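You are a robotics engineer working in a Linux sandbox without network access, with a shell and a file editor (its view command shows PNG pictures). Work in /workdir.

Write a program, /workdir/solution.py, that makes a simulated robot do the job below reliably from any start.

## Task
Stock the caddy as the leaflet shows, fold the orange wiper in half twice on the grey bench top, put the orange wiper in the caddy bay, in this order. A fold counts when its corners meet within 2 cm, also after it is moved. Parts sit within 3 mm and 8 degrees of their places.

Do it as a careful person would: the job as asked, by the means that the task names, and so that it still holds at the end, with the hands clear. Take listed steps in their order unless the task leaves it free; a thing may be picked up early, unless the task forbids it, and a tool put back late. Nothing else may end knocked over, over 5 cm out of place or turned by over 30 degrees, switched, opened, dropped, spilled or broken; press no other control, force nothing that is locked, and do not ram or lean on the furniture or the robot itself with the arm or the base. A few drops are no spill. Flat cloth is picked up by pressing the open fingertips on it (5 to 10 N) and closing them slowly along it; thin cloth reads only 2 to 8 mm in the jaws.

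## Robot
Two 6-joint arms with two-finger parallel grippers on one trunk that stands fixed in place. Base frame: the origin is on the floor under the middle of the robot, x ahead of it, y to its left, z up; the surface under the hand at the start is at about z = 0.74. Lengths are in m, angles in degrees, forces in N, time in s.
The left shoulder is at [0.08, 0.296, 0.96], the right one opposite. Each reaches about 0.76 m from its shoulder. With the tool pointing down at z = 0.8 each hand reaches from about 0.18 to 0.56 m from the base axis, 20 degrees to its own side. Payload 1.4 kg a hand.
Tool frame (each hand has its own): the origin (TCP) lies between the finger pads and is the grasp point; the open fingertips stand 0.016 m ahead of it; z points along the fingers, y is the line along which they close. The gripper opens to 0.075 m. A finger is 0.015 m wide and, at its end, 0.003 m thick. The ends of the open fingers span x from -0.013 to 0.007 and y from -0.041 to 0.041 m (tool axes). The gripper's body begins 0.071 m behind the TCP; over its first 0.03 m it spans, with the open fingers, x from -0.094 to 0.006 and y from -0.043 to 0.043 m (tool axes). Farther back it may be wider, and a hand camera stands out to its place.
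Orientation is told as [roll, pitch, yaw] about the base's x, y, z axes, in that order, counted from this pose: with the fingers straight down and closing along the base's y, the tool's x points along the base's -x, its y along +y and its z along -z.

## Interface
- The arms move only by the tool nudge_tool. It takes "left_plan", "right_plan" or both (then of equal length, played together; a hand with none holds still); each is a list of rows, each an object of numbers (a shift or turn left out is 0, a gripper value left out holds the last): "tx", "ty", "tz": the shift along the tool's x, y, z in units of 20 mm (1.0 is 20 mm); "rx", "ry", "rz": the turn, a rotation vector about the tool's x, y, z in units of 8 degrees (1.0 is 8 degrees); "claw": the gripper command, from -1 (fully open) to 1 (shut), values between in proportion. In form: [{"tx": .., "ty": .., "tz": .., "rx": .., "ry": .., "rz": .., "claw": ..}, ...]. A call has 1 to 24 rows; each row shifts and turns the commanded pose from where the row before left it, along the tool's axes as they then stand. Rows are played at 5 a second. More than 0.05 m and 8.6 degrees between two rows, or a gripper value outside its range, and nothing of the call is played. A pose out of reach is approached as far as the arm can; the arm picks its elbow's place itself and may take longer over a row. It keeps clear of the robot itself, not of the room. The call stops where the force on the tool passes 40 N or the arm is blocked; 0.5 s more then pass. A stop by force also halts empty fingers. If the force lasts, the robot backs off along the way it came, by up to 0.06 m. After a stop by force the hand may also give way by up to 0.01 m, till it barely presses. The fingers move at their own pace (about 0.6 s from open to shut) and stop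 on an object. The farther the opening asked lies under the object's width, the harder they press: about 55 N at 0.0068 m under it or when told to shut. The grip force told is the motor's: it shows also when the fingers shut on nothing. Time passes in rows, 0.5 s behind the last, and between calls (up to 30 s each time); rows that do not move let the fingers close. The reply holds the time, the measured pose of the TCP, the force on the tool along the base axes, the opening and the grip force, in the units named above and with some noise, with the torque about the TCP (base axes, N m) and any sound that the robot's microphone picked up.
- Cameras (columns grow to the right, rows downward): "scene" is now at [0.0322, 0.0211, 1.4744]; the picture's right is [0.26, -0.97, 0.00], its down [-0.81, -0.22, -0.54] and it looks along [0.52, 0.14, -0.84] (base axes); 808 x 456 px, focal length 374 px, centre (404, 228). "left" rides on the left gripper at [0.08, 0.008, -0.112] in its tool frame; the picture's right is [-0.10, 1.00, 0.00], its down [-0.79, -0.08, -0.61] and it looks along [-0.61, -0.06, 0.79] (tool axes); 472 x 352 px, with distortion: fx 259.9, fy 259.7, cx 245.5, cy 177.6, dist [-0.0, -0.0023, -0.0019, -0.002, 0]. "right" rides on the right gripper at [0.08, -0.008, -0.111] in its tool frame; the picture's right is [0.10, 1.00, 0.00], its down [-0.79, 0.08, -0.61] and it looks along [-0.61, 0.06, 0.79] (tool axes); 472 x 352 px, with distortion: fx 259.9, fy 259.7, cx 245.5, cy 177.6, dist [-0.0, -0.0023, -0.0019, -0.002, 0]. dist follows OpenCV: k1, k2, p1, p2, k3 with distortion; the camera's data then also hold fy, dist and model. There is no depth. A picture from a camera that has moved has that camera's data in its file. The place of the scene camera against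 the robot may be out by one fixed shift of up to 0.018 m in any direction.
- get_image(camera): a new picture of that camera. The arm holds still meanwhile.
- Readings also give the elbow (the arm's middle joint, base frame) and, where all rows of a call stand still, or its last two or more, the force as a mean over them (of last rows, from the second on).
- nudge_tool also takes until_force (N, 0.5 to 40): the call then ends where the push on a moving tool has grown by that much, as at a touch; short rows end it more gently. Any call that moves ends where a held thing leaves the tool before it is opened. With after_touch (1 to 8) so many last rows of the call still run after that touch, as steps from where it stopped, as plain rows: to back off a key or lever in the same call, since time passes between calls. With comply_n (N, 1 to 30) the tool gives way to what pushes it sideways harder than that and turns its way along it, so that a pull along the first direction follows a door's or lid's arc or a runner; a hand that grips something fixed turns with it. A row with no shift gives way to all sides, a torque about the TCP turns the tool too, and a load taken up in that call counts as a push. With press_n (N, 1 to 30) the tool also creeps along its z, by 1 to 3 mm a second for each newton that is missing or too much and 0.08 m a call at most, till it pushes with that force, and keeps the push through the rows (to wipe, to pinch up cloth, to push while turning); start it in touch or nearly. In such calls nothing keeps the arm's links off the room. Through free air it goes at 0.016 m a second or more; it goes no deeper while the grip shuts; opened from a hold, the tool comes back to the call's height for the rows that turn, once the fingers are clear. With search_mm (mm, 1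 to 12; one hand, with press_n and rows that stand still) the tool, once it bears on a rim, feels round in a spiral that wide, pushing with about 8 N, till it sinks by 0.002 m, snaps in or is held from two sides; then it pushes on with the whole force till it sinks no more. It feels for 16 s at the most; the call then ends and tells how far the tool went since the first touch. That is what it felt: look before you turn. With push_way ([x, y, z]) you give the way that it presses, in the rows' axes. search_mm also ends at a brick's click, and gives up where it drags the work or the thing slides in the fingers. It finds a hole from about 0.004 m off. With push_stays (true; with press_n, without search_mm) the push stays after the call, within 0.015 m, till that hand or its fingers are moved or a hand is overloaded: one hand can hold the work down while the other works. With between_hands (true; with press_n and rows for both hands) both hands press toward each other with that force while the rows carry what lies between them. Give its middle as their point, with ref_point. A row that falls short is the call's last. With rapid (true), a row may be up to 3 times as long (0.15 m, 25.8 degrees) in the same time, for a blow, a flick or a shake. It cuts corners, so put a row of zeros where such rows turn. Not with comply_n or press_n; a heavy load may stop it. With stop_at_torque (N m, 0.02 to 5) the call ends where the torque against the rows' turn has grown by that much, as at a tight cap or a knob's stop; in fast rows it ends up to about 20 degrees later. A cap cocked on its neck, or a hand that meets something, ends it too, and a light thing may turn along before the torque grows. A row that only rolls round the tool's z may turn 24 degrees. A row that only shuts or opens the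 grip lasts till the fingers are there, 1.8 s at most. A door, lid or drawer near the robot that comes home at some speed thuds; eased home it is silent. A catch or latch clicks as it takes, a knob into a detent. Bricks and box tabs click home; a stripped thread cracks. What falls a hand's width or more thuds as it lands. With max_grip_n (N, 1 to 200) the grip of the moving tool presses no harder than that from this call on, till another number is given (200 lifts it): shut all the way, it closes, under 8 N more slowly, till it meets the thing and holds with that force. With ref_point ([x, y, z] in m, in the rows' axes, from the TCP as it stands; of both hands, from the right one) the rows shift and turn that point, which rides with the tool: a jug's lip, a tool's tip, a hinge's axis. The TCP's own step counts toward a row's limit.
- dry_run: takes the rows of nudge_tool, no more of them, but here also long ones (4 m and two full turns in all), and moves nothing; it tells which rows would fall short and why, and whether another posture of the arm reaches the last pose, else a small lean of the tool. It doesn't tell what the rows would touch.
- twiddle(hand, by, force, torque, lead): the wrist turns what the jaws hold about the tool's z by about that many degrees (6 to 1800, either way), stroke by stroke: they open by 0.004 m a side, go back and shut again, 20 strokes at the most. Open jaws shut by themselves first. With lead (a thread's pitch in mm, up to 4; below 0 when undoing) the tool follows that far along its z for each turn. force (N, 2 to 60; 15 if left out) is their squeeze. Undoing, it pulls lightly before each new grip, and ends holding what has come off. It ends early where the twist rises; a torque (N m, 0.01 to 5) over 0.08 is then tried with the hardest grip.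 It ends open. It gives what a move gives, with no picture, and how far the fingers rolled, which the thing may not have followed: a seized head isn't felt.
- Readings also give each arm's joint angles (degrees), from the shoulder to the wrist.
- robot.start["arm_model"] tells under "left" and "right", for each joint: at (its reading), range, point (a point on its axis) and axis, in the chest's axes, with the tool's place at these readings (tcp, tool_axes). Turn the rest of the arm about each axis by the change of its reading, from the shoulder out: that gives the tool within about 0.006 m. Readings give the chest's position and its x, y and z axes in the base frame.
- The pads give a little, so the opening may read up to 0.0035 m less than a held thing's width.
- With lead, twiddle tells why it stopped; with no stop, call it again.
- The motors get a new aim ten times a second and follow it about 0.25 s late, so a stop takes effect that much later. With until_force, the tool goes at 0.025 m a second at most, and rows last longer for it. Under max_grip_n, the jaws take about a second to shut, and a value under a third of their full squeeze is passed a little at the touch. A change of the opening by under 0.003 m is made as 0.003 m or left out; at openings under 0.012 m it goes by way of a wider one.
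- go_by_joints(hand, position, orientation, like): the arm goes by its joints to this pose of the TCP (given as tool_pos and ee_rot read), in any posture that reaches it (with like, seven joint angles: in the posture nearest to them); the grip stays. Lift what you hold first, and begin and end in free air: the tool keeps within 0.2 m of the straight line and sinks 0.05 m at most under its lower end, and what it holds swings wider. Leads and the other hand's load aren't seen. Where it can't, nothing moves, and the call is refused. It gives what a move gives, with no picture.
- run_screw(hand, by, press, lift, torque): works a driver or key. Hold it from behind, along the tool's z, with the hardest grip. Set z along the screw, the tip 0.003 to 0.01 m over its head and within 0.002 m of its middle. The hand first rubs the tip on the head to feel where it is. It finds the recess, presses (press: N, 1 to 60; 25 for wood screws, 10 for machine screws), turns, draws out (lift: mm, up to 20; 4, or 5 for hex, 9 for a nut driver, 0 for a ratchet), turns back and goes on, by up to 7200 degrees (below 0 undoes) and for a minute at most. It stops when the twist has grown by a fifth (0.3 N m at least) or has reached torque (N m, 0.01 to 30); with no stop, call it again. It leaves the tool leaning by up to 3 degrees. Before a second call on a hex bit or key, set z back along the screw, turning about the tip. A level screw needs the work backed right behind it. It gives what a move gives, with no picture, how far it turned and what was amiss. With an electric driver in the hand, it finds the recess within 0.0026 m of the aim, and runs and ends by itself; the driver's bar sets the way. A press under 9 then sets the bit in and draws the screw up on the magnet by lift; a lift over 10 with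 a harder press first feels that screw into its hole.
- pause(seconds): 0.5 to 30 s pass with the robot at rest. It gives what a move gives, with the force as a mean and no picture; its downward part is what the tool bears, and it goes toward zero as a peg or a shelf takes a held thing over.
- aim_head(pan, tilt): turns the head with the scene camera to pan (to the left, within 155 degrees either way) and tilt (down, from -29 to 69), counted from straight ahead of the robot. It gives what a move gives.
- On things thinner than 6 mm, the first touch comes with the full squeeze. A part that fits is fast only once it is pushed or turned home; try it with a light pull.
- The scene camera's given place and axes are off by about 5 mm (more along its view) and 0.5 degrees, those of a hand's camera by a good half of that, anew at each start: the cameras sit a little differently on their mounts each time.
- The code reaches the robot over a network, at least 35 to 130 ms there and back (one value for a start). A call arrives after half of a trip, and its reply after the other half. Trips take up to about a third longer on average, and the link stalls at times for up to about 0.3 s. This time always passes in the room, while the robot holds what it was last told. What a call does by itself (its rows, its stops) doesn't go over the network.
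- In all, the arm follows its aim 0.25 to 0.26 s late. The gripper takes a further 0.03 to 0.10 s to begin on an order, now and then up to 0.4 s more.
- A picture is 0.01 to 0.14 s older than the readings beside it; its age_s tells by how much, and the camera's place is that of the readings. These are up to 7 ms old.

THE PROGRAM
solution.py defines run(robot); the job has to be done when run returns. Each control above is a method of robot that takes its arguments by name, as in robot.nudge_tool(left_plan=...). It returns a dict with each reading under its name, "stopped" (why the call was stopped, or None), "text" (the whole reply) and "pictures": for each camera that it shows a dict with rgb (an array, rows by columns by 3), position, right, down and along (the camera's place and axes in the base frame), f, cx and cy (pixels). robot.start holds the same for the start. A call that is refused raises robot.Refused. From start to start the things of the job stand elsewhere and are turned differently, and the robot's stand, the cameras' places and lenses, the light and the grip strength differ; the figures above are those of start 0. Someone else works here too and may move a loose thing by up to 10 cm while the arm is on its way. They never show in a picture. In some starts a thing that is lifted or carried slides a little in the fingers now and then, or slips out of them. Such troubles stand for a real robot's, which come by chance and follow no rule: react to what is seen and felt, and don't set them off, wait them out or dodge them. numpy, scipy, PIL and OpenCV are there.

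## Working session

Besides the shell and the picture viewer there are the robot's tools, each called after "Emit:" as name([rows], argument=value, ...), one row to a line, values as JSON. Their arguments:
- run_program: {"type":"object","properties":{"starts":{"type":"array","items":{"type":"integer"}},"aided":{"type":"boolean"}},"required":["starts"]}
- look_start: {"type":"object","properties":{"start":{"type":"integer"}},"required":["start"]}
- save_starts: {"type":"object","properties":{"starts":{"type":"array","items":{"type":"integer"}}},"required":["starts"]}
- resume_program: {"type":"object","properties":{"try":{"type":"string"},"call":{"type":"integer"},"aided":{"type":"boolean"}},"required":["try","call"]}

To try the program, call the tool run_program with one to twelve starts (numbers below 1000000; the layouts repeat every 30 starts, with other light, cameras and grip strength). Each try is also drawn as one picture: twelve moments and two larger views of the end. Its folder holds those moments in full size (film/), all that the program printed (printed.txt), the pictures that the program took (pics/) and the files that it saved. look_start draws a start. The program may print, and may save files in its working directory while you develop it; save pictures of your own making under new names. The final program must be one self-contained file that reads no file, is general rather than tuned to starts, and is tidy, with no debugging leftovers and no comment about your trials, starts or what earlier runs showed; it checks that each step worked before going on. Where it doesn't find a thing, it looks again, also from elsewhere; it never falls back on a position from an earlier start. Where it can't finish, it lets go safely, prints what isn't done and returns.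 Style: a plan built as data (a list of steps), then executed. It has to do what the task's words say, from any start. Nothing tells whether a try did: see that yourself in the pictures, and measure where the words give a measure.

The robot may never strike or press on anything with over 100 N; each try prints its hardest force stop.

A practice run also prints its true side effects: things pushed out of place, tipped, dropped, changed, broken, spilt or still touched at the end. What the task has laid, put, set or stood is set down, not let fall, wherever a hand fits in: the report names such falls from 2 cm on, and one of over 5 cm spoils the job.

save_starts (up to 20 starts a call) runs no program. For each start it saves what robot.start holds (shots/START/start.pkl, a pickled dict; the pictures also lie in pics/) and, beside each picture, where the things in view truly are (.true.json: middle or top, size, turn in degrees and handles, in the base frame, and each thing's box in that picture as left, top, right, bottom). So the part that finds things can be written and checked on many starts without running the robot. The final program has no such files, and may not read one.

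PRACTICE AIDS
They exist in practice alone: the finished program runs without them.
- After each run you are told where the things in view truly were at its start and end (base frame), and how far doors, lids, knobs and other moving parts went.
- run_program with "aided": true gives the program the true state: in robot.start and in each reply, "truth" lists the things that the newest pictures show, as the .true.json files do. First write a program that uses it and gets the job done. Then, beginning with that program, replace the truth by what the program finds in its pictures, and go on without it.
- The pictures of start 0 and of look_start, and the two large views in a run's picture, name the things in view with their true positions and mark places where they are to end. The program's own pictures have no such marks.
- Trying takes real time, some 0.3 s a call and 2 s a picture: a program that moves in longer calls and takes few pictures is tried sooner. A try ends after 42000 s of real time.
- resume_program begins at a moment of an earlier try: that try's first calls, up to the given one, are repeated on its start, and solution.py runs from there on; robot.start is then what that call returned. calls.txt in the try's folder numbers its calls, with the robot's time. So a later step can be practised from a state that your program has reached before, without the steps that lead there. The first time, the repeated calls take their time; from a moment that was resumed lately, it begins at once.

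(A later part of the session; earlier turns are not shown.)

View /workdir/runs/226_start619/film.png

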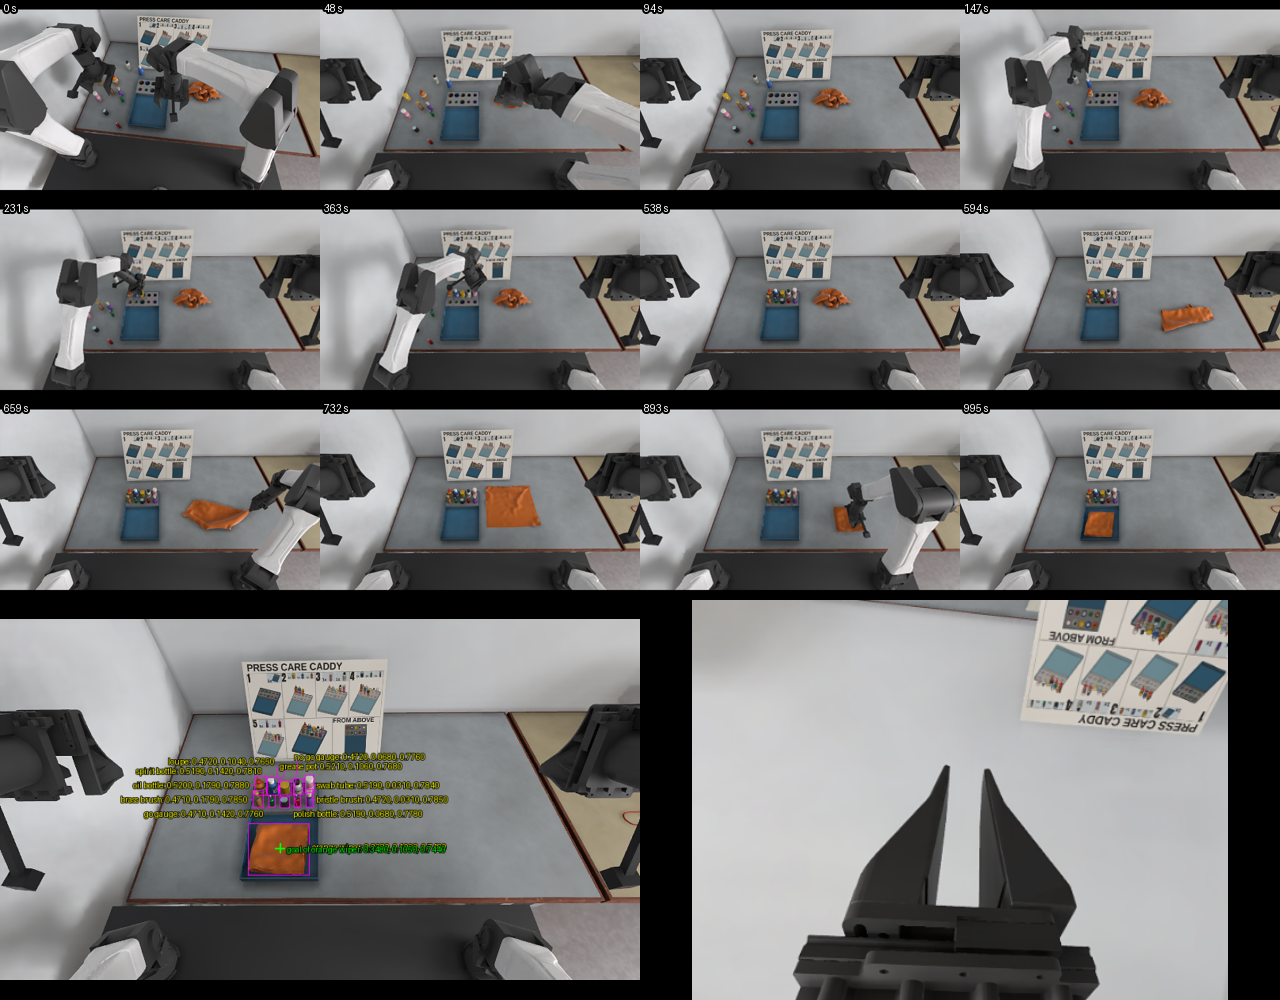

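View /workdir/runs/226_start628/film.png

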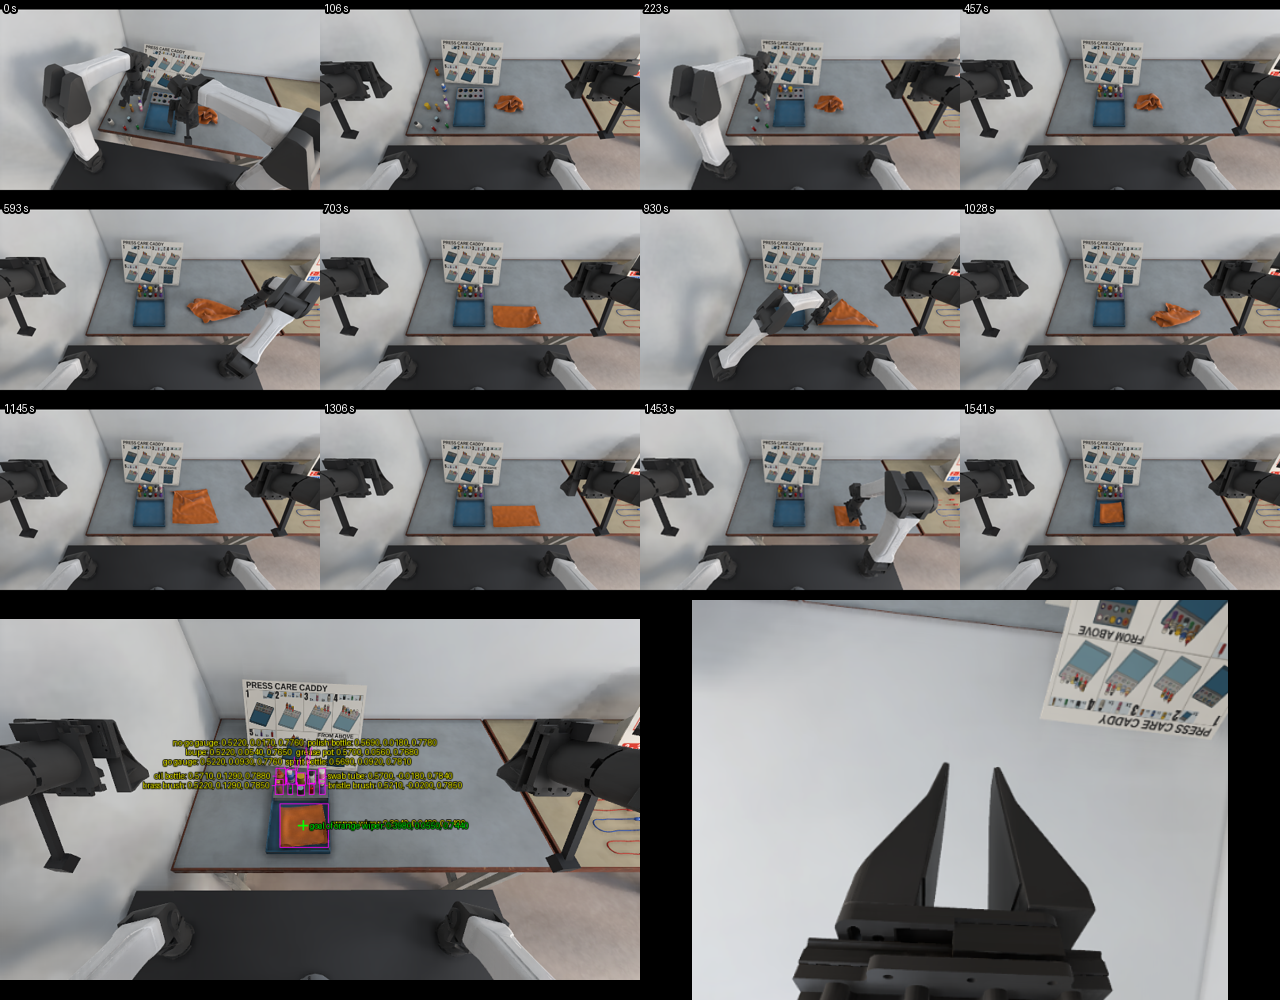

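View /workdir/runs/226_start606/film.png

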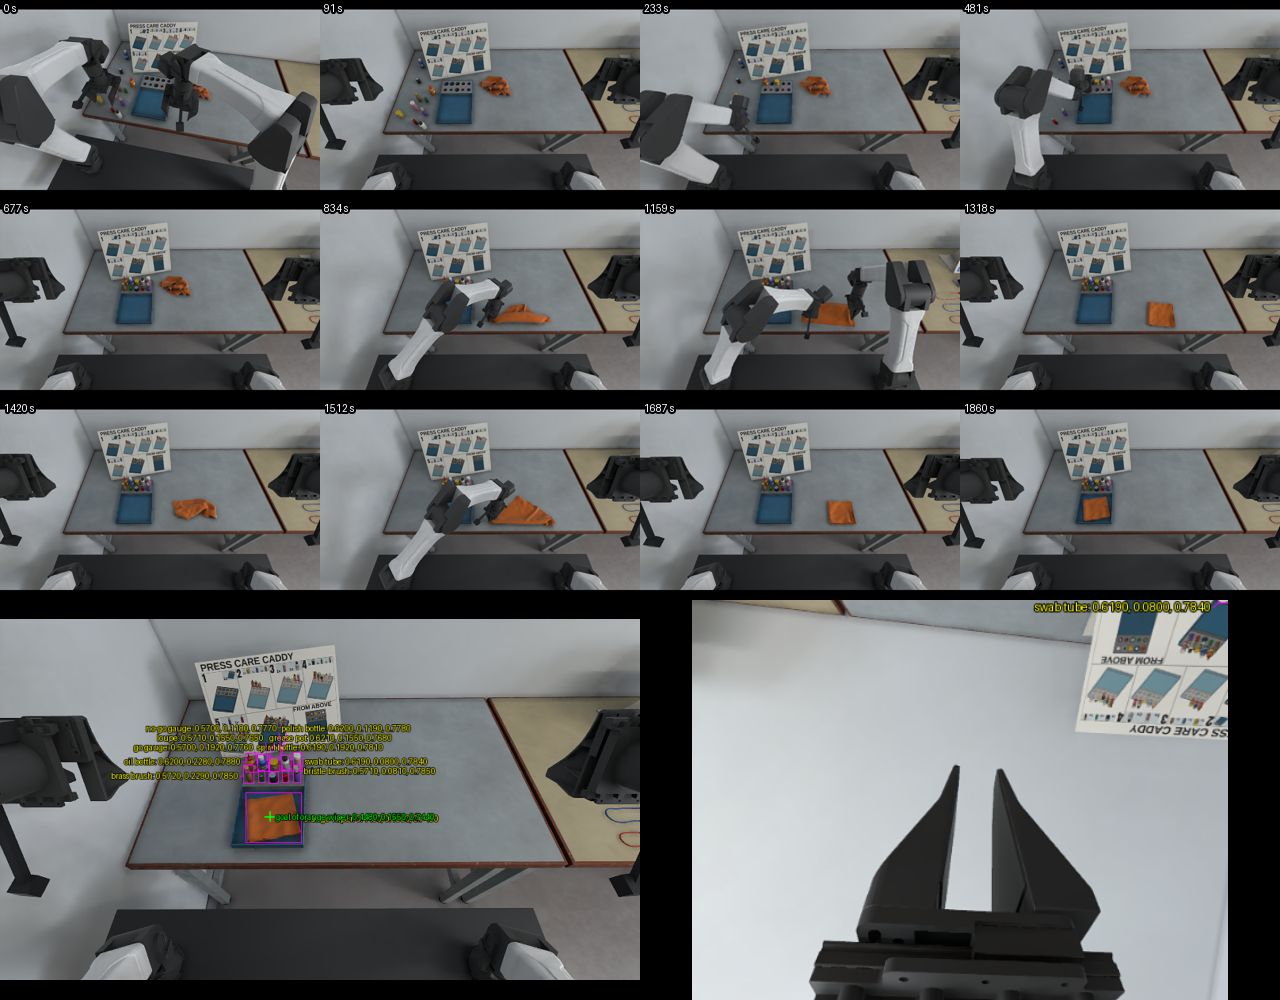

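```bash
cd /workdir; for s in 606 619 628 603 616 625; do echo "== $s"; cat runs/226_start$s/printed.txt | cut -c1-160 | uniq -c | head -40; done; grep -n "def quarters_match" -A22 dev/src/66_folding.py; grep -n "def rests_in_bay" -A14 dev/src/66_folding.py; grep -n "KINDS" -A16 dev/src/25_things.py | head -50
```

```text
== 606
      6 Trouble: the hand finds no way with the spirit bottle
      3 Trouble: the go gauge does not go into its socket
      1 The job is done.
== 619
      1 Trouble: the grease pot does not go into its socket
      1 The job is done.
== 628
      1 The job is done.
== 603
      1 Trouble: the loupe is not where it should be
      7 Trouble: the hand finds no way with the loupe
      8 Trouble: the fingers did not catch the wiper
      1 Trouble: the hands cannot take the wiper where it lies
      1 Not done: put the loupe into its socket; see that the caddy is stocked; spread the wiper out; fold the wiper in half; smooth the first fold; fold the wiper in h
== 616
      1 Trouble: the go gauge is not found
      1 Trouble: a move was cut short (stopped in row 9 (left hand): the held thing left the tool; the commanded pose is now the measured one)
      1 Trouble: the go gauge is not found
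      1 Trouble: the fingers missed the go gauge
      7 Trouble: the fingers did not catch the wiper
      1 Not done: spread the wiper out; fold the wiper in half; smooth the first fold; fold the wiper in half again; smooth the second fold; put the wiper into the bay;
== 625
      1 Trouble: the hand finds no way with the loupe
      5 Trouble: the loupe is not found
      1 Trouble: the bristle brush does not go into its socket
      2 Trouble: the loupe is not found
      1 Trouble: the fingers did not catch the wiper
      1 Trouble: a move was cut short (stopped in row 7 (right hand): the held thing left the tool; the commanded pose is now the measured one)
      2 Trouble: the fingers did not catch the wiper
      1 Not done: put the loupe into its socket; see that the caddy is stocked
304:def quarters_match(rig, room, outline):
305-    is_neat = lies_stacked(rig, room, outline, 0.025) and not outline.has_flap and not overhangs(room, outline)
306-    return is_neat and corners_meet(rig, room, outline, 0.019)
307-
308-
309-def rests_in_bay(rig, room, outline):
310-    return lies_in_bay(rig, room, outline) and quarters_match(rig, room, outline)
311-
312-
313-def side_edge(outline, hand):
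314-    """The folded cloth's edge on a hand's side, from its near corner to its far one."""
315-    edge = Hem.near(outline, 90 * SIDE[hand])
316-    return Hem({"left": edge.corners[other(hand)], "right": edge.corners[hand]}, mirrored=hand == "left")
317-
318-
319-def sight_corner(rig, hand, edge, depth=0.045):
320-    """The edge moved to where a hand's camera shows its near corner."""
321-    across, along = corner_offsets(Outline(rig.look(hand), edge.corners["left"], edge.middle[2]), edge, "left", depth)
322-    shift = (across or 0) * edge.inward + (along or 0) * edge.along
323-    return replace(edge, corners={each: point + shift for each, point in edge.corners.items()})
324-
325-
326-def rolled(axes, roll, turn=0, lean=0):
309:def rests_in_bay(rig, room, outline):
310-    return lies_in_bay(rig, room, outline) and quarters_match(rig, room, outline)
311-
312-
313-def side_edge(outline, hand):
314-    """The folded cloth's edge on a hand's side, from its near corner to its far one."""
315-    edge = Hem.near(outline, 90 * SIDE[hand])
316-    return Hem({"left": edge.corners[other(hand)], "right": edge.corners[hand]}, mirrored=hand == "left")
317-
318-
319-def sight_corner(rig, hand, edge, depth=0.045):
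320-    """The edge moved to where a hand's camera shows its near corner."""
321-    across, along = corner_offsets(Outline(rig.look(hand), edge.corners["left"], edge.middle[2]), edge, "left", depth)
322-    shift = (across or 0) * edge.inward + (along or 0) * edge.along
323-    return replace(edge, corners={each: point + shift for each, point in edge.corners.items()})
81:KINDS = [
82-    Kind("oil bottle", 2, 0, 0, 0.0168, body("orange", 15, 54) + (
83-        (62, 8.3, "orange"), (69, 8.3, "red"), (73, 2.8, "red"), (88, 1.2, "red"), (88, 0, "red")), (22, 43)),
84-    Kind("spirit bottle", 2, 0, 1, 0.0158, body("blue", 14, 56) + (
85-        (63, 8, "blue"), (75, 8, "white"), (75, 0, "white")), (22, 43)),
86-    Kind("grease pot", 2, 0, 2, 0.0158, body("yellow", 14, 40) + (
87-        (40, 14.5, "yellow"), (49, 14.5, "yellow"), (49, 0, "yellow")), (19, 37)),
88-    Kind("polish bottle", 3, 0, 3, 0.0147, body("white", 13, 51) + (
89-        (57, 8, "white"), (69, 8, "black"), (69, 0, "black")), (22, 42)),
90-    Kind("swab tube", 3, 0, 4, 0.0127, body("pink", 11, 71) + (
91-        (71, 11.5, "pink"), (80, 11.5, "white"), (80, 0, "white")), (28, 50)),
92-    Kind("brass brush", 4, 1, 0, 0.0117, brush("brown", "gold")),
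93-    Kind("go gauge", 4, 1, 1, 0.0097, gauge("green")),
94-    Kind("loupe", 4, 1, 2, 0.0137, body("black", 12, 40) + ((42, 11, "black"), (42, 0, "lens"))),
95-    Kind("no-go gauge", 5, 1, 3, 0.0097, gauge("red")),
96-    Kind("bristle brush", 5, 1, 4, 0.0118, brush("purple", "beige")),
97-]
```

```bash
cd /workdir/dev; sed -n 1,312p src/66_folding.py
```

```text
# ---------------------------------------------------------------- folding the wiper

HALF_SIDE = 0.148
TAUT = 0.003
# For the heading of the hem that trailed: how far from it the pinches for the first fold lie, and the least share of the cloth that is to show.
TO_MIDDLE, LEAST_OPEN = {0: 0.145, 180: 0.151}, {0: 0.83, 180: 0.905}
# For a number of plies: how deep their edge is gathered, how high the finger on them stands, and the weight on the fingers.
GATHERS = {2: (0.036, 0.0038, 4.5), 4: (0.04, 0.0065, 5.0)}
# The patch of bench, along the edge and inward from the fingertips, that shows once all plies are gathered.
BARED = Chart((-0.02, -0.024), (-0.005, -0.015), 0.002)
# Stations of a held edge: how far it is inward of its place, and how high.
TRAILING = [(0.215, 0.165), (0.19, 0.128), (0.15, 0.112), (0.11, 0.095), (0.07, 0.068), (0.03, 0.035), (0, 0.012)]
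# Stretches of the way over the second fold, each with the hand's roll, turn and lean at its end.
FLIPPING = [([(0.26, 0.05), (0.23, 0.088), (0.173, 0.11), (0.121, 0.1)], (-35, -30, 15)),
            ([(0.081, 0.067)], (-50, -25, 10)),
            ([(0.062, 0.042), (0.05, 0.026), (0.045, 0.014)], (-60, 0, 0))]
# Stations of the crease on its way into the bay: how far it is left of the bay's middle, and how high.
INTO_BAY = [(-0.24, 0.075), (-0.16, 0.085), (-0.08, 0.101), (-0.03, 0.101), (0.005, 0.074), (0.031, 0.04), (0.046, 0.015)]
END_GAP, LEAD, PLAY = 0.03, 0.003, 0.014
STROKE = 0.066


@dataclass
class Hem:
    """An edge of the wiper with a corner for each hand. The cloth lies ahead of it, or behind it if it is mirrored."""

    corners: dict
    mirrored: bool = False

    @classmethod
    def near(cls, outline, heading=180):
        """The side of a four-sided outline that faces a heading."""
        return cls({hand: outline.frame[(outline.frame @ level(heading - 45 * side)).argmax()] for hand, side in SIDE.items()})

    @property
    def middle(self):
        return np.mean(list(self.corners.values()), 0)

    @property
    def length(self):
        return np.linalg.norm(self.corners["right"] - self.corners["left"])

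    @property
    def along(self):
        return unit(self.corners["right"] - self.corners["left"])

    @property
    def inward(self):
        return np.cross(UP, self.along) * (-1 if self.mirrored else 1)

    def ways(self, hand):
        """The directions of the cloth's two edges from a corner."""
        return np.array([self.inward, SIDE[hand] * self.along])


def hem_flaw(outline, hem, depth):
    """By how much a hem departs from its full length, or the outline for a depth behind it from the open cloth's."""
    offsets = (outline.points[outline.sure] - hem.middle) @ np.c_[hem.along, hem.inward]
    along, inward = offsets[offsets[:, 1] < depth].T
    return np.abs(np.r_[hem.length - WIPER_SIDE, np.minimum(WIPER_SIDE / 2 - np.abs(along), inward)]).max()


def gather(edge, inward, facing, plies):
    """A pinch that takes all plies at a point of an edge: one fingertip pins them, the other sweeps along the bench."""
    depth, rise, weight = GATHERS[plies]
    place = edge + (depth - 0.008) / 2 * inward + (BENCH_Z - WIPER_Z + 0.0008 + 0.33 * rise) * UP
    return Pinch(place, inward, depth + 0.008, inward * (depth + 0.008) / 2, facing, rise=rise, weight=weight)


def middle_pleats(middle, hand):
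    """Pleats that raise the end of a line across the cloth."""
    place = middle.corners[hand] + {"left": 0.01, "right": -0.024}[hand] * middle.along
    return [Pinch(place, level(heading_of(middle.inward) + turn), facing=middle.along, cost=(turn / 10) ** 2) for turn in (0, -15, 15, -30, 30)]


def line_holds(room, middle):
    """Holds for both hands at the ends of a line across the cloth, or None."""
    holds, cost = best_holds(room, {hand: middle_pleats(middle, hand) for hand in SIDE})
    dbg('chosen', cost, holds and [(round(h.heading), h.lean) for h in holds.values()])  #dbg
    return holds if cost < 40 else None


def ends_on(outline, line):
    """A line across the cloth, with its ends on the outline."""
    along, across = ((outline.points - line.middle) @ np.c_[line.along, line.inward]).T
    ends = {hand: along[(np.abs(across) < 0.015) & (side * along < 0)] for hand, side in SIDE.items()}
    return Hem({hand: line.middle + line.along * np.median(np.r_[each, 0]) for hand, each in ends.items()})


def middle_line(room, outline):
    """The line across the middle of the open cloth, measured from the hem that trailed, and the holds for its ends; or None."""
    hem = Hem.near(outline, room.trailed)
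    if room.trailed == 0:
        hem = Hem({hand: hem.corners[other(hand)] for hand in SIDE}, mirrored=True)
    dbg('hem', room.trailed, round(hem_flaw(outline, hem, HALF_SIDE + 0.02), 3), round(outline.area / WIPER_SIDE**2, 2))  #dbg
    if hem_flaw(outline, hem, HALF_SIDE + 0.02) < 0.018:
        middle = ends_on(outline, Hem({hand: corner + TO_MIDDLE[room.trailed] * hem.inward for hand, corner in hem.corners.items()}))
        holds = line_holds(room, middle)
        return holds and (middle, holds)


def lies_flat(rig, room, outline):
    """Whether the cloth lies open and square, where the hands can take it."""
    is_open = outline.area > LEAST_OPEN.get(room.trailed, np.inf) * WIPER_SIDE**2
    dbg('gaps', [round(1e3 * outline.gap_to(c)) for h in (0, 180) for c in Hem.near(outline, h).corners.values()])  #dbg
    return bool(is_open and max(map(outline.gap_to, Hem.near(outline, 0).corners.values())) < 0.0135 and middle_line(room, outline))


def lies_halved(rig, room, outline, within=0.03):
    return bool(outline.misfit(HALF_SIDE, 2 * HALF_SIDE) < within and Hem.near(outline).length > 1.5 * HALF_SIDE)


def lies_stacked(rig, room, outline, within=0.04):
    return outline.misfit(HALF_SIDE, HALF_SIDE) < within


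def lies_in_bay(rig, room, outline):
    offsets = carry(np.linalg.inv(room.caddy), outline.points) - BAY_MIDDLE
    return np.abs(offsets[:, :2]).max() < BAY_HALF + 0.008 and lies_stacked(rig, room, outline)


def corner_offsets(outline, hem, corner, depth, within=0.025):
    """How far inward of a hem's expected corner its edge and, for a depth, its side show; None for what is hidden."""
    offsets = (outline.points[outline.sure] - hem.corners[corner]) @ hem.ways(corner).T
    found = [None, None]
    for axis, last in enumerate((0.075, depth)):
        run = offsets[:, 1 - axis] - (found[0] or 0)
        near = (np.abs(offsets[:, axis]) < within) & (run > 0.006) & (run < last)
        if near.sum() > 10:
            found[axis] = np.median(offsets[near, axis])
    dbg('edge off', corner, found)  #dbg
    return found


def take_line(rig, room, middle, holds):
    """Pinch the ends of a line across the cloth, farther in where that fails; tells the holds as they came about."""
    hover_over(rig, room, holds, 0.04)
    caught = pinch_up(rig, holds)
    again = {hand: hold.moved(pose_of(0.009 * SIDE[hand] * middle.along)) for hand, hold in holds.items() if hand not in caught}
    if again:
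        hover_over(rig, room, again, 0.025)
        caught |= close_on(rig, again)
    return {hand: caught[hand] for hand in SIDE}


def hinged(along):
    """The stiffness of hands that turn most easily about an edge."""
    return np.r_[6 - 5.5 * along[:2] ** 2, 3]


def fold_first(rig, room, outline):
    """Lift the cloth by its middle line until the halves hang, and lay them down with their corners toward the robot."""
    if not lies_flat(rig, room, outline):
        raise Trouble("the wiper does not lie flat")
    middle, holds = middle_line(room, outline)
    dbg_flat()  #dbg
    holds = take_line(rig, room, middle, holds)
    left = working_corner(room) + [0.15, -0.015, 0]
    place = Hem({"left": left, "right": left + WIPER_SIDE * level(-90)}, mirrored=True)
    turn = turn_about_z(wrapped(heading_of(place.along) - heading_of(middle.along)))[:3, :3]
    axes, tracks = {hand: turn @ hold.axes for hand, hold in holds.items()}, {}
    for hand, hold in holds.items():
        inset = (hold.pinch.at(0) - middle.corners[hand]) @ np.c_[middle.along, middle.inward] - [SIDE[hand] * TAUT, 0]
        tracks[hand] = place.corners[hand] + inset @ [place.along, place.inward] + np.array(TRAILING) @ [place.inward, UP]
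    carry_wiper(rig, room, {hand: track[0] for hand, track in tracks.items()}, axes, stiffness=hinged(unit(middle.along + place.along)))
    rig.look('scene'); W('hanging'); ST('hang')  #dbg
    lead_wiper(rig, room, {hand: track[1:] for hand, track in tracks.items()}, axes, stiffness=hinged(place.along))
    open_along(rig, dict.fromkeys(SIDE, -place.inward), 0.0)
    room.goes = []


def corner_stands(hem, corner):
    """Where a hand stands to have one of a hem's corners in view."""
    inward, way = hem.ways(corner)
    return [Pinch(hem.corners[corner] + 0.009 * inward + 0.028 * way, way, 0.036, 0.018 * way, inward)]


def stroke_to(end, inward, facing=None, cost=0):
    """A pinch that is to be opened, so that its outer fingertip glides to an end."""
    return Pinch(end + STROKE / 2 * inward + 0.001 * UP, -inward, STROKE, inward * STROKE / 2, facing, cost, rise=0.0012, weight=5.0)


def corner_strokes(hem, corner, inset):
    """Strokes along either edge that end at an inset from a corner."""
    return [stroke_to(hem.corners[corner] + (0.019 - 0.003 * facing) * aside + inset * way, way, facing * aside, cost)
            for cost, (aside, way) in zip((0, 10), permutations(hem.ways(corner))) for facing in (1, -1)]


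def in_turns(rig, room, pinches):
    """Holds for the pinches: for both hands at once if there is room, else for one while the other is out of the way."""
    holds = len(pinches) == 2 and best_holds(room, pinches)[0]
    if holds:
        yield holds
        return
    for hand, some in pinches.items():
        park(rig, room, [other(hand)])
        yield choose_holds(room, {hand: some}, rig.arms[other(hand)].balls)


def top_outline(room, outline):
    """The folded cloth's outline at the height of its upper plies."""
    return Outline(outline.view, z=room.floor(outline.middle) + 0.003)


def corners_to_mind(room, outline):
    """The near edge of the folded cloth, and for each hand that is needed the end of it where the cloth's corners lie."""
    hem = Hem.near(top_outline(room, outline))
    if hem.length > 1.5 * HALF_SIDE:
        return hem, {hand: hand for hand in SIDE}
    return hem, {"left" if hem.middle[1] > 0 else "right": "right"}


def work_fingers(rig, room, pinches, first, last):
    """Set fingertips down at one opening and bring them to another: one of them pins the plies while the other moves."""
    openings = line(first, last, int(abs(last - first) / 0.0055) + 1)
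    for holds in in_turns(rig, room, pinches):
        hover_over(rig, room, holds, 0.035, first)
        weights = {hand: hold.pinch.weight for hand, hold in holds.items()}
        misses = touch_down(rig, {hand: hold.pose(first) for hand, hold in holds.items()}, weights)
        pushes = {hand: (3 if last < first else -2.2) * unit(hold.pinch.drift) - weights[hand] * UP for hand, hold in holds.items()}
        rig.press({hand: [shifted(hold.pose(each), misses[hand]) for each in openings] for hand, hold in holds.items()},
                  {hand: [push] * len(openings) for hand, push in pushes.items()}, dict.fromkeys(holds, openings))
        first > last and ([rig.look(hand) for hand in holds], ST(f'drawn {first:.3f} {last:.3f}'))  #dbg
        lift_off(rig, weights, 0.035, [last] * 2 + [max(last, 0.03)] * 3)
        [rig.look(hand) for hand in holds]; ST(f'ironed v{_D.n-1}')  #dbg


def stroke(rig, room, pinches):
    work_fingers(rig, room, pinches, 0.003, STROKE)


def sight_plies(rig, room, outline):
    """Where the folded cloth's corners lie: the top ply's corner and the outline's tips from close by, and the covered one if known."""
    (hem, corners), found = corners_to_mind(room, outline), {}
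    for holds in in_turns(rig, room, {hand: corner_stands(hem, corner) for hand, corner in corners.items()}):
        hover_over(rig, room, holds, 0.045, FULL_OPENING)
        found |= {hand: ply_corners(rig.look(hand), hem.corners[corners[hand]], hem.ways(corners[hand])) for hand in holds}
    dbg_plies(hem, found, outline)  #dbg
    return {hand: np.array([*points, *(each for each in room.covered if cdist([each], points).min() < 0.035)]) for hand, points in found.items()}


def draw_up(rig, room, hand, top, ways, shortfalls):
    """Draw the top ply's corner out by its shortfalls along both edges, toward a fingertip that pins the plies under it."""
    inward, shortfall = unit(shortfalls) @ ways, np.linalg.norm(shortfalls)
    opening = shortfall + 0.013 / unit(shortfalls).max()
    place = top + 0.018 * ways.sum(0) - opening / 2 * inward
    work_fingers(rig, room, {hand: [Pinch(place, inward, opening, -inward * opening / 2, rise=0.001, weight=5.5)]},
                 opening, opening - shortfall + 0.004)


def shortfalls_of(top, others, ways):
    """How far the top ply's corner falls short, along both edges, of the middle between the other corners."""
    offsets = np.array([top - each for each in others if np.linalg.norm(top - each) > 0.007] or [0 * top]) @ ways.T
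    return np.maximum((offsets.min(0) + offsets.max(0)) / 2, 0)


def smooth_corners(rig, room, outline):
    """Stroke curls and ripples out of the folded cloth's corners, and draw the top ply out where it falls short."""
    hem, corners = corners_to_mind(room, outline)
    for inset in (0.0, 0.008):
        stroke(rig, room, {hand: corner_strokes(hem, corner, inset) for hand, corner in corners.items()})
    for _ in range(2):
        drawn = []
        for hand, (top, *others) in sight_plies(rig, room, outline).items():
            ways = hem.ways(corners[hand])
            shortfalls = shortfalls_of(top, others, ways)
            if 0.012 < np.linalg.norm(shortfalls) < 0.05:
                with suppress(Trouble):
                    draw_up(rig, room, hand, top, ways, shortfalls)
                    drawn.append(hand)
        if not drawn:
            break
        stroke(rig, room, {hand: corner_strokes(hem, corners[hand], 0.002) for hand in drawn})


def smooth_stack(rig, room, outline):
    """Roll out the far corner if it has lagged behind in the second fold, and smooth the near one."""
    if outline.has_flap:
        far = Hem.near(top_outline(room, outline), 0)
        diagonal = unit(far.ways("left").sum(0))
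        for end in (0.085, 0.045, 0.008):
            stroke(rig, room, {"right": [stroke_to(far.corners["left"] + end * diagonal, diagonal)]})
        outline = look_over(rig, room)
    smooth_corners(rig, room, outline)


def corners_meet(rig, room, outline, within):
    return all(pdist(points).max() < within for points in sight_plies(rig, room, outline).values())


def halves_match(rig, room, outline):
    """Whether the corners meet, and the folded cloth is not so deep that its top ply must hide the other one's corners."""
    is_neat = lies_halved(rig, room, outline, 0.02) and max(side_edge(outline, hand).length for hand in SIDE) < HALF_SIDE + 0.0075
    return is_neat and corners_meet(rig, room, outline, 0.017)


def overhangs(room, outline):
    """Whether the stack is so wide that its upper plies must reach beyond the lower ones and hide their corners."""
    top = top_outline(room, outline)
    dbg('ST widths', [round(1e3 * Hem.near(top, heading).length) for heading in (180, 0)])  #dbg
    return Hem.near(top).length > HALF_SIDE + 0.012


def quarters_match(rig, room, outline):
    is_neat = lies_stacked(rig, room, outline, 0.025) and not outline.has_flap and not overhangs(room, outline)
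    return is_neat and corners_meet(rig, room, outline, 0.019)


def rests_in_bay(rig, room, outline):
    return lies_in_bay(rig, room, outline) and quarters_match(rig, room, outline)
```

```bash
cd /workdir/dev; cat src/60_wiper.py
```

```text
# ---------------------------------------------------------------- seeing the wiper

WIPER_SIDE = 0.292
WIPER_Z = BENCH_Z + 0.002
WIPER_CHART = Chart((0.10, -0.85), (0.90, 0.40), 0.001)


def wiper_cover(view):
    """For each pixel the share that the wiper takes up. The bench's wooden edge is of a like colour, but narrow and paler."""
    red, green, blue = np.moveaxis(view.smooth + 5, -1, 0)
    richness = (green / blue - 1) * ((red > 2.0 * blue) & (red > 1.45 * green))
    broad = ndimage.uniform_filter(richness, 19) > 0.42
    if broad.sum() < 50:
        raise Trouble("the wiper is not seen")
    orange = ndimage.binary_opening(richness > max(0.27, 0.35 * np.median(richness[broad])), np.ones((4, 4)))
    core = ndimage.binary_propagation(broad & orange, mask=orange)
    warm = view.rgb[..., 1] - view.rgb[..., 2]
    usual = blurred(warm * core, 4) / np.maximum(blurred(core, 4), 1e-6)
    usual = np.where(ndimage.binary_dilation(core, iterations=12), usual, np.inf)
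    return np.where(core, 1, np.clip(warm / np.maximum(usual, 0.5 * np.median(warm[broad])), 0, 1)).astype(np.float32)


@dataclass
class Corner:
    """Where two straight stretches of an outline meet: their directions from there, their lengths."""

    point: np.ndarray
    ways: np.ndarray
    lengths: np.ndarray
    blunt: float
    index: int

    @property
    def angle(self):
        return np.degrees(np.arccos(self.ways[0] @ self.ways[1]))


def line_through(points):
    """The middle and direction of the line that fits points, and their greatest distance from it."""
    offsets = points - points.mean(0)
    way = np.linalg.svd(offsets, full_matrices=False)[2][0]
    return points.mean(0), way * np.sign(way @ offsets[-1]), np.abs(np.cross(offsets, way)[:, 2]).max()


def crossing(a, a_way, b, b_way):
    return a + a_way * np.cross(b - a, b_way)[2] / np.cross(a_way, b_way)[2]


class Outline:
    """The wiper's outline as if it all lay at one height, counter-clockwise from above.

    With near, it is the outline of the piece that shows most around that point.
    """

    def __init__(self, view, near=None, z=WIPER_Z):
        self.view, pixels = view, view.project(WIPER_CHART.points(z))
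        self.seen = ~cover(view, grow=3, arms=False)(WIPER_CHART.points(z))
        mask = (view.sample(pixels, blurred(wiper_cover(view), 0.5)) > 0.5) & self.seen
        around = True if near is None else np.linalg.norm(WIPER_CHART.points(near[2]) - near, axis=-1) < 0.07
        self.mask = ndimage.binary_fill_holes(largest_patch(mask, around))
        if self.mask.sum() < 1000:
            raise Trouble("the wiper is not on the bench")
        border = cv2.findContours(self.mask.astype(np.uint8), cv2.RETR_EXTERNAL, cv2.CHAIN_APPROX_NONE)[0][0]
        places = ndimage.gaussian_filter1d(WIPER_CHART.place(border[:, 0, ::-1]), 1.5, axis=0, mode="wrap")
        run = np.cumsum(np.linalg.norm(places - np.roll(places, 1, 0), axis=1))
        even = np.arange(0, run[-1], 0.001)
        self.points = np.c_[np.stack([np.interp(even, run, each) for each in places.T], 1), np.full(len(even), z)]
        self.sure = WIPER_CHART.read(ndimage.minimum_filter(self.seen, 7), self.points) > 0.5
        self.sure &= ~cover(view)(self.points)
        self.area = self.mask.sum() * WIPER_CHART.cell**2
        self.middle = at_height(WIPER_CHART.place(np.argwhere(self.mask).mean(0)), z)

    def farthest(self, heading):
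        return self.points[(self.points @ level(heading)).argmax()]

    def gap_to(self, point):
        return np.linalg.norm(self.points - point, axis=1).min()

    def inward_at(self, tip):
        """The heading from a tip of the outline into the cloth."""
        gaps = np.linalg.norm(self.points - tip, axis=1)
        return heading_of(self.points[gaps < gaps.min() + 0.03].mean(0) - tip)

    @cached_property
    def depth(self):
        return ndimage.distance_transform_edt(self.mask) * WIPER_CHART.cell

    @cached_property
    def has_flap(self):
        """Whether the far part of the folded cloth shows the sharp edge of a ply that is turned back."""
        places = WIPER_CHART.points(self.middle[2])
        shade = np.log(self.view.sample(self.view.project(places))[..., 0] + 20)
        steps = np.hypot(*(ndimage.gaussian_filter(shade, 1, order) - ndimage.gaussian_filter(shade, 2, order) for order in ((1, 0), (0, 1))))
        inner = (self.depth > min(0.025, self.depth.max() / 2)) & (places[..., 0] > self.middle[0] - 0.025)
        dbg('ST flap', round(100 * float(np.percentile(steps[inner], 95)), 2))  #dbg
        return np.percentile(steps[inner], 95) > 0.0078

    @cached_property
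    def corners(self):
        before, after = (unit(np.roll(self.points, shift, 0) - self.points) for shift in (20, -20))
        bend = np.degrees(np.arctan2(np.cross(-before, after)[:, 2], -(before * after).sum(1)))
        corners = []
        for index in np.flatnonzero((bend == ndimage.maximum_filter1d(bend, 41, mode="wrap")) & (bend > 45)):
            sides = [(index + way * np.arange(8, 320)) % len(bend) for way in (1, -1)]
            if not all(self.sure[side[5:22]].all() for side in sides):
                continue
            lengths = [max(n for n in range(20, 313, 4) if n == 20 or line_through(self.points[side[:n]])[2] < 0.004)
                       for side in sides]
            (a, a_way, _), (b, b_way, _) = (line_through(self.points[side[:min(n, 50)]]) for side, n in zip(sides, lengths))
            point = crossing(a, a_way, b, b_way)
            corners.append(Corner(point, np.array([a_way, b_way]), (np.array(lengths) + 8) / 1000, self.gap_to(point), index))
        return corners

    @cached_property
    def frame(self):
        """The corners of the four straight lines that fit best, counter-clockwise."""
        corners = np.c_[cv2.boxPoints(cv2.minAreaRect(self.points[:, :2].astype(np.float32))), [self.middle[2]] * 4]
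        corners = corners[np.argsort(heading_of(corners - self.middle))]
        for reach in (0.04, 0.015, 0.008):
            lines = []
            for start, side in zip(corners, np.roll(corners, -1, 0) - corners):
                share = (self.points - start) @ side / (side @ side)
                near = (np.abs(share - 0.5) < 0.42) & (np.abs(np.cross(self.points - start, unit(side))[:, 2]) < reach)
                lines.append(line_through(self.points[near])[:2] if near.sum() > 20 else (start, unit(side)))
            corners = np.array([crossing(*lines[k - 1], *lines[k]) for k in range(4)])
        return corners

    def misfit(self, length, width):
        """By how much the outline departs from a rectangle of this size."""
        sides = np.roll(self.frame, -1, 0) - self.frame
        lengths = np.linalg.norm(sides, axis=1)
        outside = np.cross(self.points[:, None] - self.frame, unit(sides))[..., 2].max(1)
        skew = abs(unit(sides[0] - sides[2]) @ (sides[1] - sides[3])) / 2
        dbg('misfit', lengths, round(outside.max(), 4), round(outside.min(), 4), round(skew, 4))  #dbg
        return max(min(np.abs(lengths - np.roll([length, width] * 2, k)).max() for k in (0, 1)),
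                   outside.max(), -outside.min() / 2, skew / 2)


PLY_CHART = Chart((-0.03, -0.03), (0.09, 0.07), 0.00075)
# The steps in shade that mark a ply's edge, where it is straight and where it is wavy.
STRAIGHT_STEP, WAVY_STEP = 0.008, 0.018
# Along a ply's edge: the cost of a cell without a mark, the worth of one on the outline, the cost of a bend, the weight of the next cell.
UNMARKED, ON_RIM, BEND, FADING = 0.65, 0.13, 0.08, 0.99


def edge_filter(angle):
    """A filter for sharp steps in shade across a line at an angle to the rows."""
    along, across = np.tensordot(turn_about_z(angle)[:2, :2], np.mgrid[-7:8, -7:8][::-1], 1)
    narrow, wide = (across * np.exp(-((across / width) ** 2 + (along / 2) ** 2) / 2) for width in (0.8, 1.6))
    return narrow / (narrow * across).sum() - wide / (wide * across).sum()


def ply_marks(shade):
    """How surely each cell lies on a step from shade to light that runs roughly along the rows."""
    slope = ndimage.gaussian_filter(shade, (1.1, 3.0), order=(1, 0))
    straight = (slope - ndimage.median_filter(slope, (9, 1))) / STRAIGHT_STEP
    wavy = np.max([cv2.filter2D(shade.copy(), -1, edge_filter(angle)) for angle in range(-40, 41, 20)], 0) / WAVY_STEP
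    return np.maximum(np.clip(straight, 0, 0.88), np.clip(wavy, 0, 1))


def best_runs(gains):
    """For each cell the most that can be gained on a fairly straight way from there to the last column."""
    runs = gains.copy()
    for column in reversed(range(gains.shape[1] - 1)):
        ahead = FADING * runs[:, column + 1]
        runs[:, column] += np.maximum(ahead, ndimage.maximum_filter1d(ahead, 3) - BEND)
    return runs


def ply_corners(view, corner, ways):
    """The top ply's corner near a corner of the folded wiper, and the outline's tips toward either edge.

    ways are the directions of the two edges from that corner. The top ply's edges run
    along the outline, or within it as sharp steps from shade to light; of several such corners it is the innermost.
    """
    offsets = PLY_CHART.points(0)[..., :2]
    places = corner + offsets @ ways
    pixels, hidden = view.project(places), cover(view, grow=3, arms=False)(places)
    cloth = largest_patch(ndimage.binary_fill_holes(view.sample(pixels, blurred(wiper_cover(view), 0.5)) > 0.5) & ~hidden)
    if cloth.sum() < 1500:
        raise Trouble("the wiper's corner is not seen")
    depth, shade = ndimage.distance_transform_edt(cloth | hidden), np.log(view.sample(pixels)[..., 0] + 20)
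    runs = []
    for turned in (np.asarray, np.transpose):
        within, on_rim = ply_marks(turned(shade)) - UNMARKED, ON_RIM - 0.02 * (turned(depth) - 1)
        runs.append(turned(best_runs(np.select([turned(hidden), turned(depth) > 3.5, turned(depth) > 0], [0, within, on_rim], -1))))
    scores = np.sum(runs, 0)
    is_corner = (scores == ndimage.maximum_filter(scores, 9)) & (np.min(runs, 0) > 4.5)
    scores += is_corner * 1000 * np.minimum(offsets.sum(-1) + 0.06, 0.08)
    tips = [(offsets[cloth] @ shares).argmin() for shares in ([1, 0.4], [0.4, 1])]
    return places[cloth][[scores[cloth].argmax(), *tips]]
```

```bash
cd /workdir; ls runs/226_start607; for s in 600 606 607 613 619 622 625 626 628; do echo "== $s $(ls runs/226_start$s/pics | wc -l)"; ls runs/226_start$s/pics | sort -n | grep png | tail -7 | tr '\n' ' '; echo; tail -1 runs/226_start$s/calls.txt | cut -c1-100; done; ls -t dev/*.py | head -30
```

```text
calls.txt
film
film.png
pics
printed.txt
solution.py
== 600 984
2890_right.png 2892_right.png 2906_scene.png 2921_left.png 2934_left.png 2946_scene.png 2948_left.png 
2904 5704.1 s nudge_tool
== 606 474
1089_right.png 1091_right.png 1106_scene.png 1120_left.png 1132_left.png 1144_scene.png 1146_left.png 
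1104 1860.3 s nudge_tool
== 607 336
790_scene.png 792_right.png 794_right.png 807_scene.png 820_left.png 822_scene.png 824_left.png 
780 1415.5 s nudge_tool
== 613 638
1775_right.png 1777_right.png 1792_scene.png 1804_left.png 1817_left.png 1819_scene.png 1821_left.png 
1776 3419.5 s nudge_tool
== 619 294
614_scene.png 616_right.png 618_right.png 632_scene.png 644_left.png 646_scene.png 648_left.png 
604 995.4 s nudge_tool
== 622 988
2888_right.png 2900_scene.png 2902_right.png 2915_scene.png 2929_left.png 2943_left.png 2957_scene.png 
2912 5923.5 s nudge_tool
== 625 1288
2597_right.png 2599_right.png 2612_scene.png 2626_left.png 2641_left.png 2653_scene.png 2655_left.png 
2601 5209.8 s nudge_tool
== 626 572
1615_right.png 1617_right.png 1631_scene.png 1643_left.png 1655_left.png 1667_scene.png 1669_left.png 
1624 3293.2 s nudge_tool
== 628 332
808_scene.png 810_right.png 812_right.png 825_scene.png 837_left.png 839_scene.png 841_left.png 
798 1540.9 s nudge_tool
dev/lib.py
dev/cur.py
dev/tmpl.py
dev/x12.py
dev/un.py
dev/dbg.py
dev/e1.py
dev/ov.py
dev/fl.py
dev/pe.py
dev/x11.py
dev/cr.py
dev/sw.py
dev/s2.py
dev/pn.py
dev/plan.py
dev/e.py
dev/tr.py
dev/sp1.py
dev/bz.py
dev/sz.py
dev/g2.py
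dev/fb.py
dev/wc.py
dev/wv.py
dev/lib_old.py
dev/wc2.py
dev/wc3.py
dev/fa4.py
dev/t_q.py
```

```bash
cd /workdir; cat > /tmp/m226.py <<'E'
import glob,os,cv2,numpy as np
rows=[]
tiles=[]
for s,lab in [(600,26),(607,38),(613,48),(626,23),(606,16),(619,10),(625,13),(628,13)]:
    f=sorted(glob.glob(f'runs/226_start{s}/pics/*_left.png'),key=lambda p:int(os.path.basename(p).split('_')[0]))[-1]
    im=cv2.imread(f); cv2.putText(im,f'{s} {lab}mm',(5,20),0,0.7,(0,255,255),2); tiles.append(im)
cv2.imwrite('/tmp/m226.png',np.vstack([np.hstack(tiles[:4]),np.hstack(tiles[4:])]))
E
python3 /tmp/m226.py; cat runs/226_start607/pics/824_left.json; cat dev/src/20_view.py | head -120
```

```text
{"position": [0.3025, 0.1367, 0.939], "right": [-0.0572, 0.9982, -0.0185], "down": [0.9264, 0.06, 0.3715], "along": [0.372, 0.0041, -0.9283], "f": 259.9, "cx": 245.5, "cy": 177.6, "fy": 259.7, "dist": [-0.0, -0.0023, -0.0019, -0.002, 0], "model": "radial", "age_s": 0.023}# ---------------------------------------------------------------- pictures


class View:
    """A picture without lens distortion, and the pose of its camera."""

    def __init__(self, picture):
        self.focal = np.array([picture["f"], picture.get("fy", picture["f"])])
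        self.centre = np.array([picture["cx"], picture["cy"]])
        self.rgb = picture["rgb"].astype(np.float32)
        if "dist" in picture:
            matrix = np.r_[np.c_[np.diag(self.focal), self.centre], [UP]]
            maps = cv2.initUndistortRectifyMap(matrix, np.asarray(picture["dist"], float), None, matrix,
                                               self.rgb.shape[1::-1], cv2.CV_32FC1)
            self.rgb = cv2.remap(self.rgb, *maps, cv2.INTER_LINEAR, borderMode=cv2.BORDER_REPLICATE)
        axes = np.stack([picture["right"], picture["down"], picture["along"]], 1)
        self.given = self.pose = pose_of(picture["position"], Rotation.from_matrix(axes).as_matrix())
        self.read = self.slack = self.tool = self.opening = None
        self.arms_in_view = []

    @property
    def eye(self):
        return self.pose[:3, 3]

    @cached_property
    def smooth(self):
        return blurred(self.rgb, 0.7)

    def project(self, points, pose=None):
        pose = self.pose if pose is None else pose
        local = (np.asarray(points) - pose[:3, 3]) @ pose[:3, :3]
        return local[..., :2] / np.maximum(local[..., 2:], 1e-3) * self.focal + self.centre

    def rays(self, pixels):
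        flat = (np.asarray(pixels, float) - self.centre) / self.focal
        return unit(np.concatenate([flat, np.ones_like(flat[..., :1])], -1) @ self.pose[:3, :3].T)

    def on_plane(self, pixels, z):
        rays = self.rays(pixels)
        return self.eye + rays * (z - self.eye[2]) / np.minimum(rays[..., 2:], -1e-3)

    def inside(self, pixels, border=2):
        return ((pixels >= border) & (pixels < np.array(self.rgb.shape[1::-1]) - 1 - border)).all(-1)

    def sample(self, pixels, image=None):
        image = self.rgb if image is None else image
        places = pixels.reshape(-1, pixels.shape[-2], 2).astype(np.float32)
        values = cv2.remap(image, places, None, cv2.INTER_LINEAR, borderMode=cv2.BORDER_REPLICATE)
        return values.reshape(pixels.shape[:-1] + image.shape[2:])


class Chart:
    """A level grid of cells; rows run along the base's x, columns along its y."""

    def __init__(self, low, high, cell):
        self.low, self.cell = np.array(low[:2], float), cell
        self.shape = tuple(np.ceil((np.array(high[:2]) - self.low) / cell).astype(int) + 1)

    def points(self, z):
        places = self.place(np.moveaxis(np.indices(self.shape), 0, -1))
        return np.concatenate([places, np.full(self.shape + (1,), z)], -1)

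    def place(self, cells):
        return self.low + np.asarray(cells) * self.cell

    def cells(self, points):
        return (np.asarray(points)[..., :2] - self.low) / self.cell

    def read(self, values, points, outside=0.0):
        cells = np.moveaxis(self.cells(points), -1, 0)
        return ndimage.map_coordinates(values.astype(float), cells, order=1, cval=outside)


def blurred(image, sigma):
    return cv2.GaussianBlur(image.astype(np.float32), (0, 0), sigma)


def tint(rgb):
    """Colour without brightness."""
    logs = np.log(np.asarray(rgb, np.float32) + 20)
    return logs - logs.mean(-1, keepdims=True)


def largest_patch(mask, within=True):
    """The patch of a mask that has most cells within another."""
    labels = ndimage.label(mask)[0]
    counts = np.bincount(labels[mask & within], minlength=1)
    return mask & (labels == counts.argmax())


def peaks(scores, places):
    """Where each row of scores is highest, between the evenly spaced places; how high; if inside."""
    best = np.clip(scores.argmax(1), 1, len(places) - 2)
    before, top, after = (scores[np.arange(len(best)), best + k] for k in (-1, 0, 1))
    share = np.clip((before - after) / np.minimum(2 * (before - 2 * top + after), -1e-6), -1, 1)
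    return places[best] + share * (places[1] - places[0]), top, (top >= before) & (top >= after)


def image_normals(view, points, tangents, pose=None):
    """Pixels of points on a curve and the curve's unit normals in the picture."""
    pixels = view.project(points, pose)
    along = view.project(points + 1e-4 * tangents, pose) - pixels
    return pixels, unit(np.stack([along[..., 1], -along[..., 0]], -1))
```

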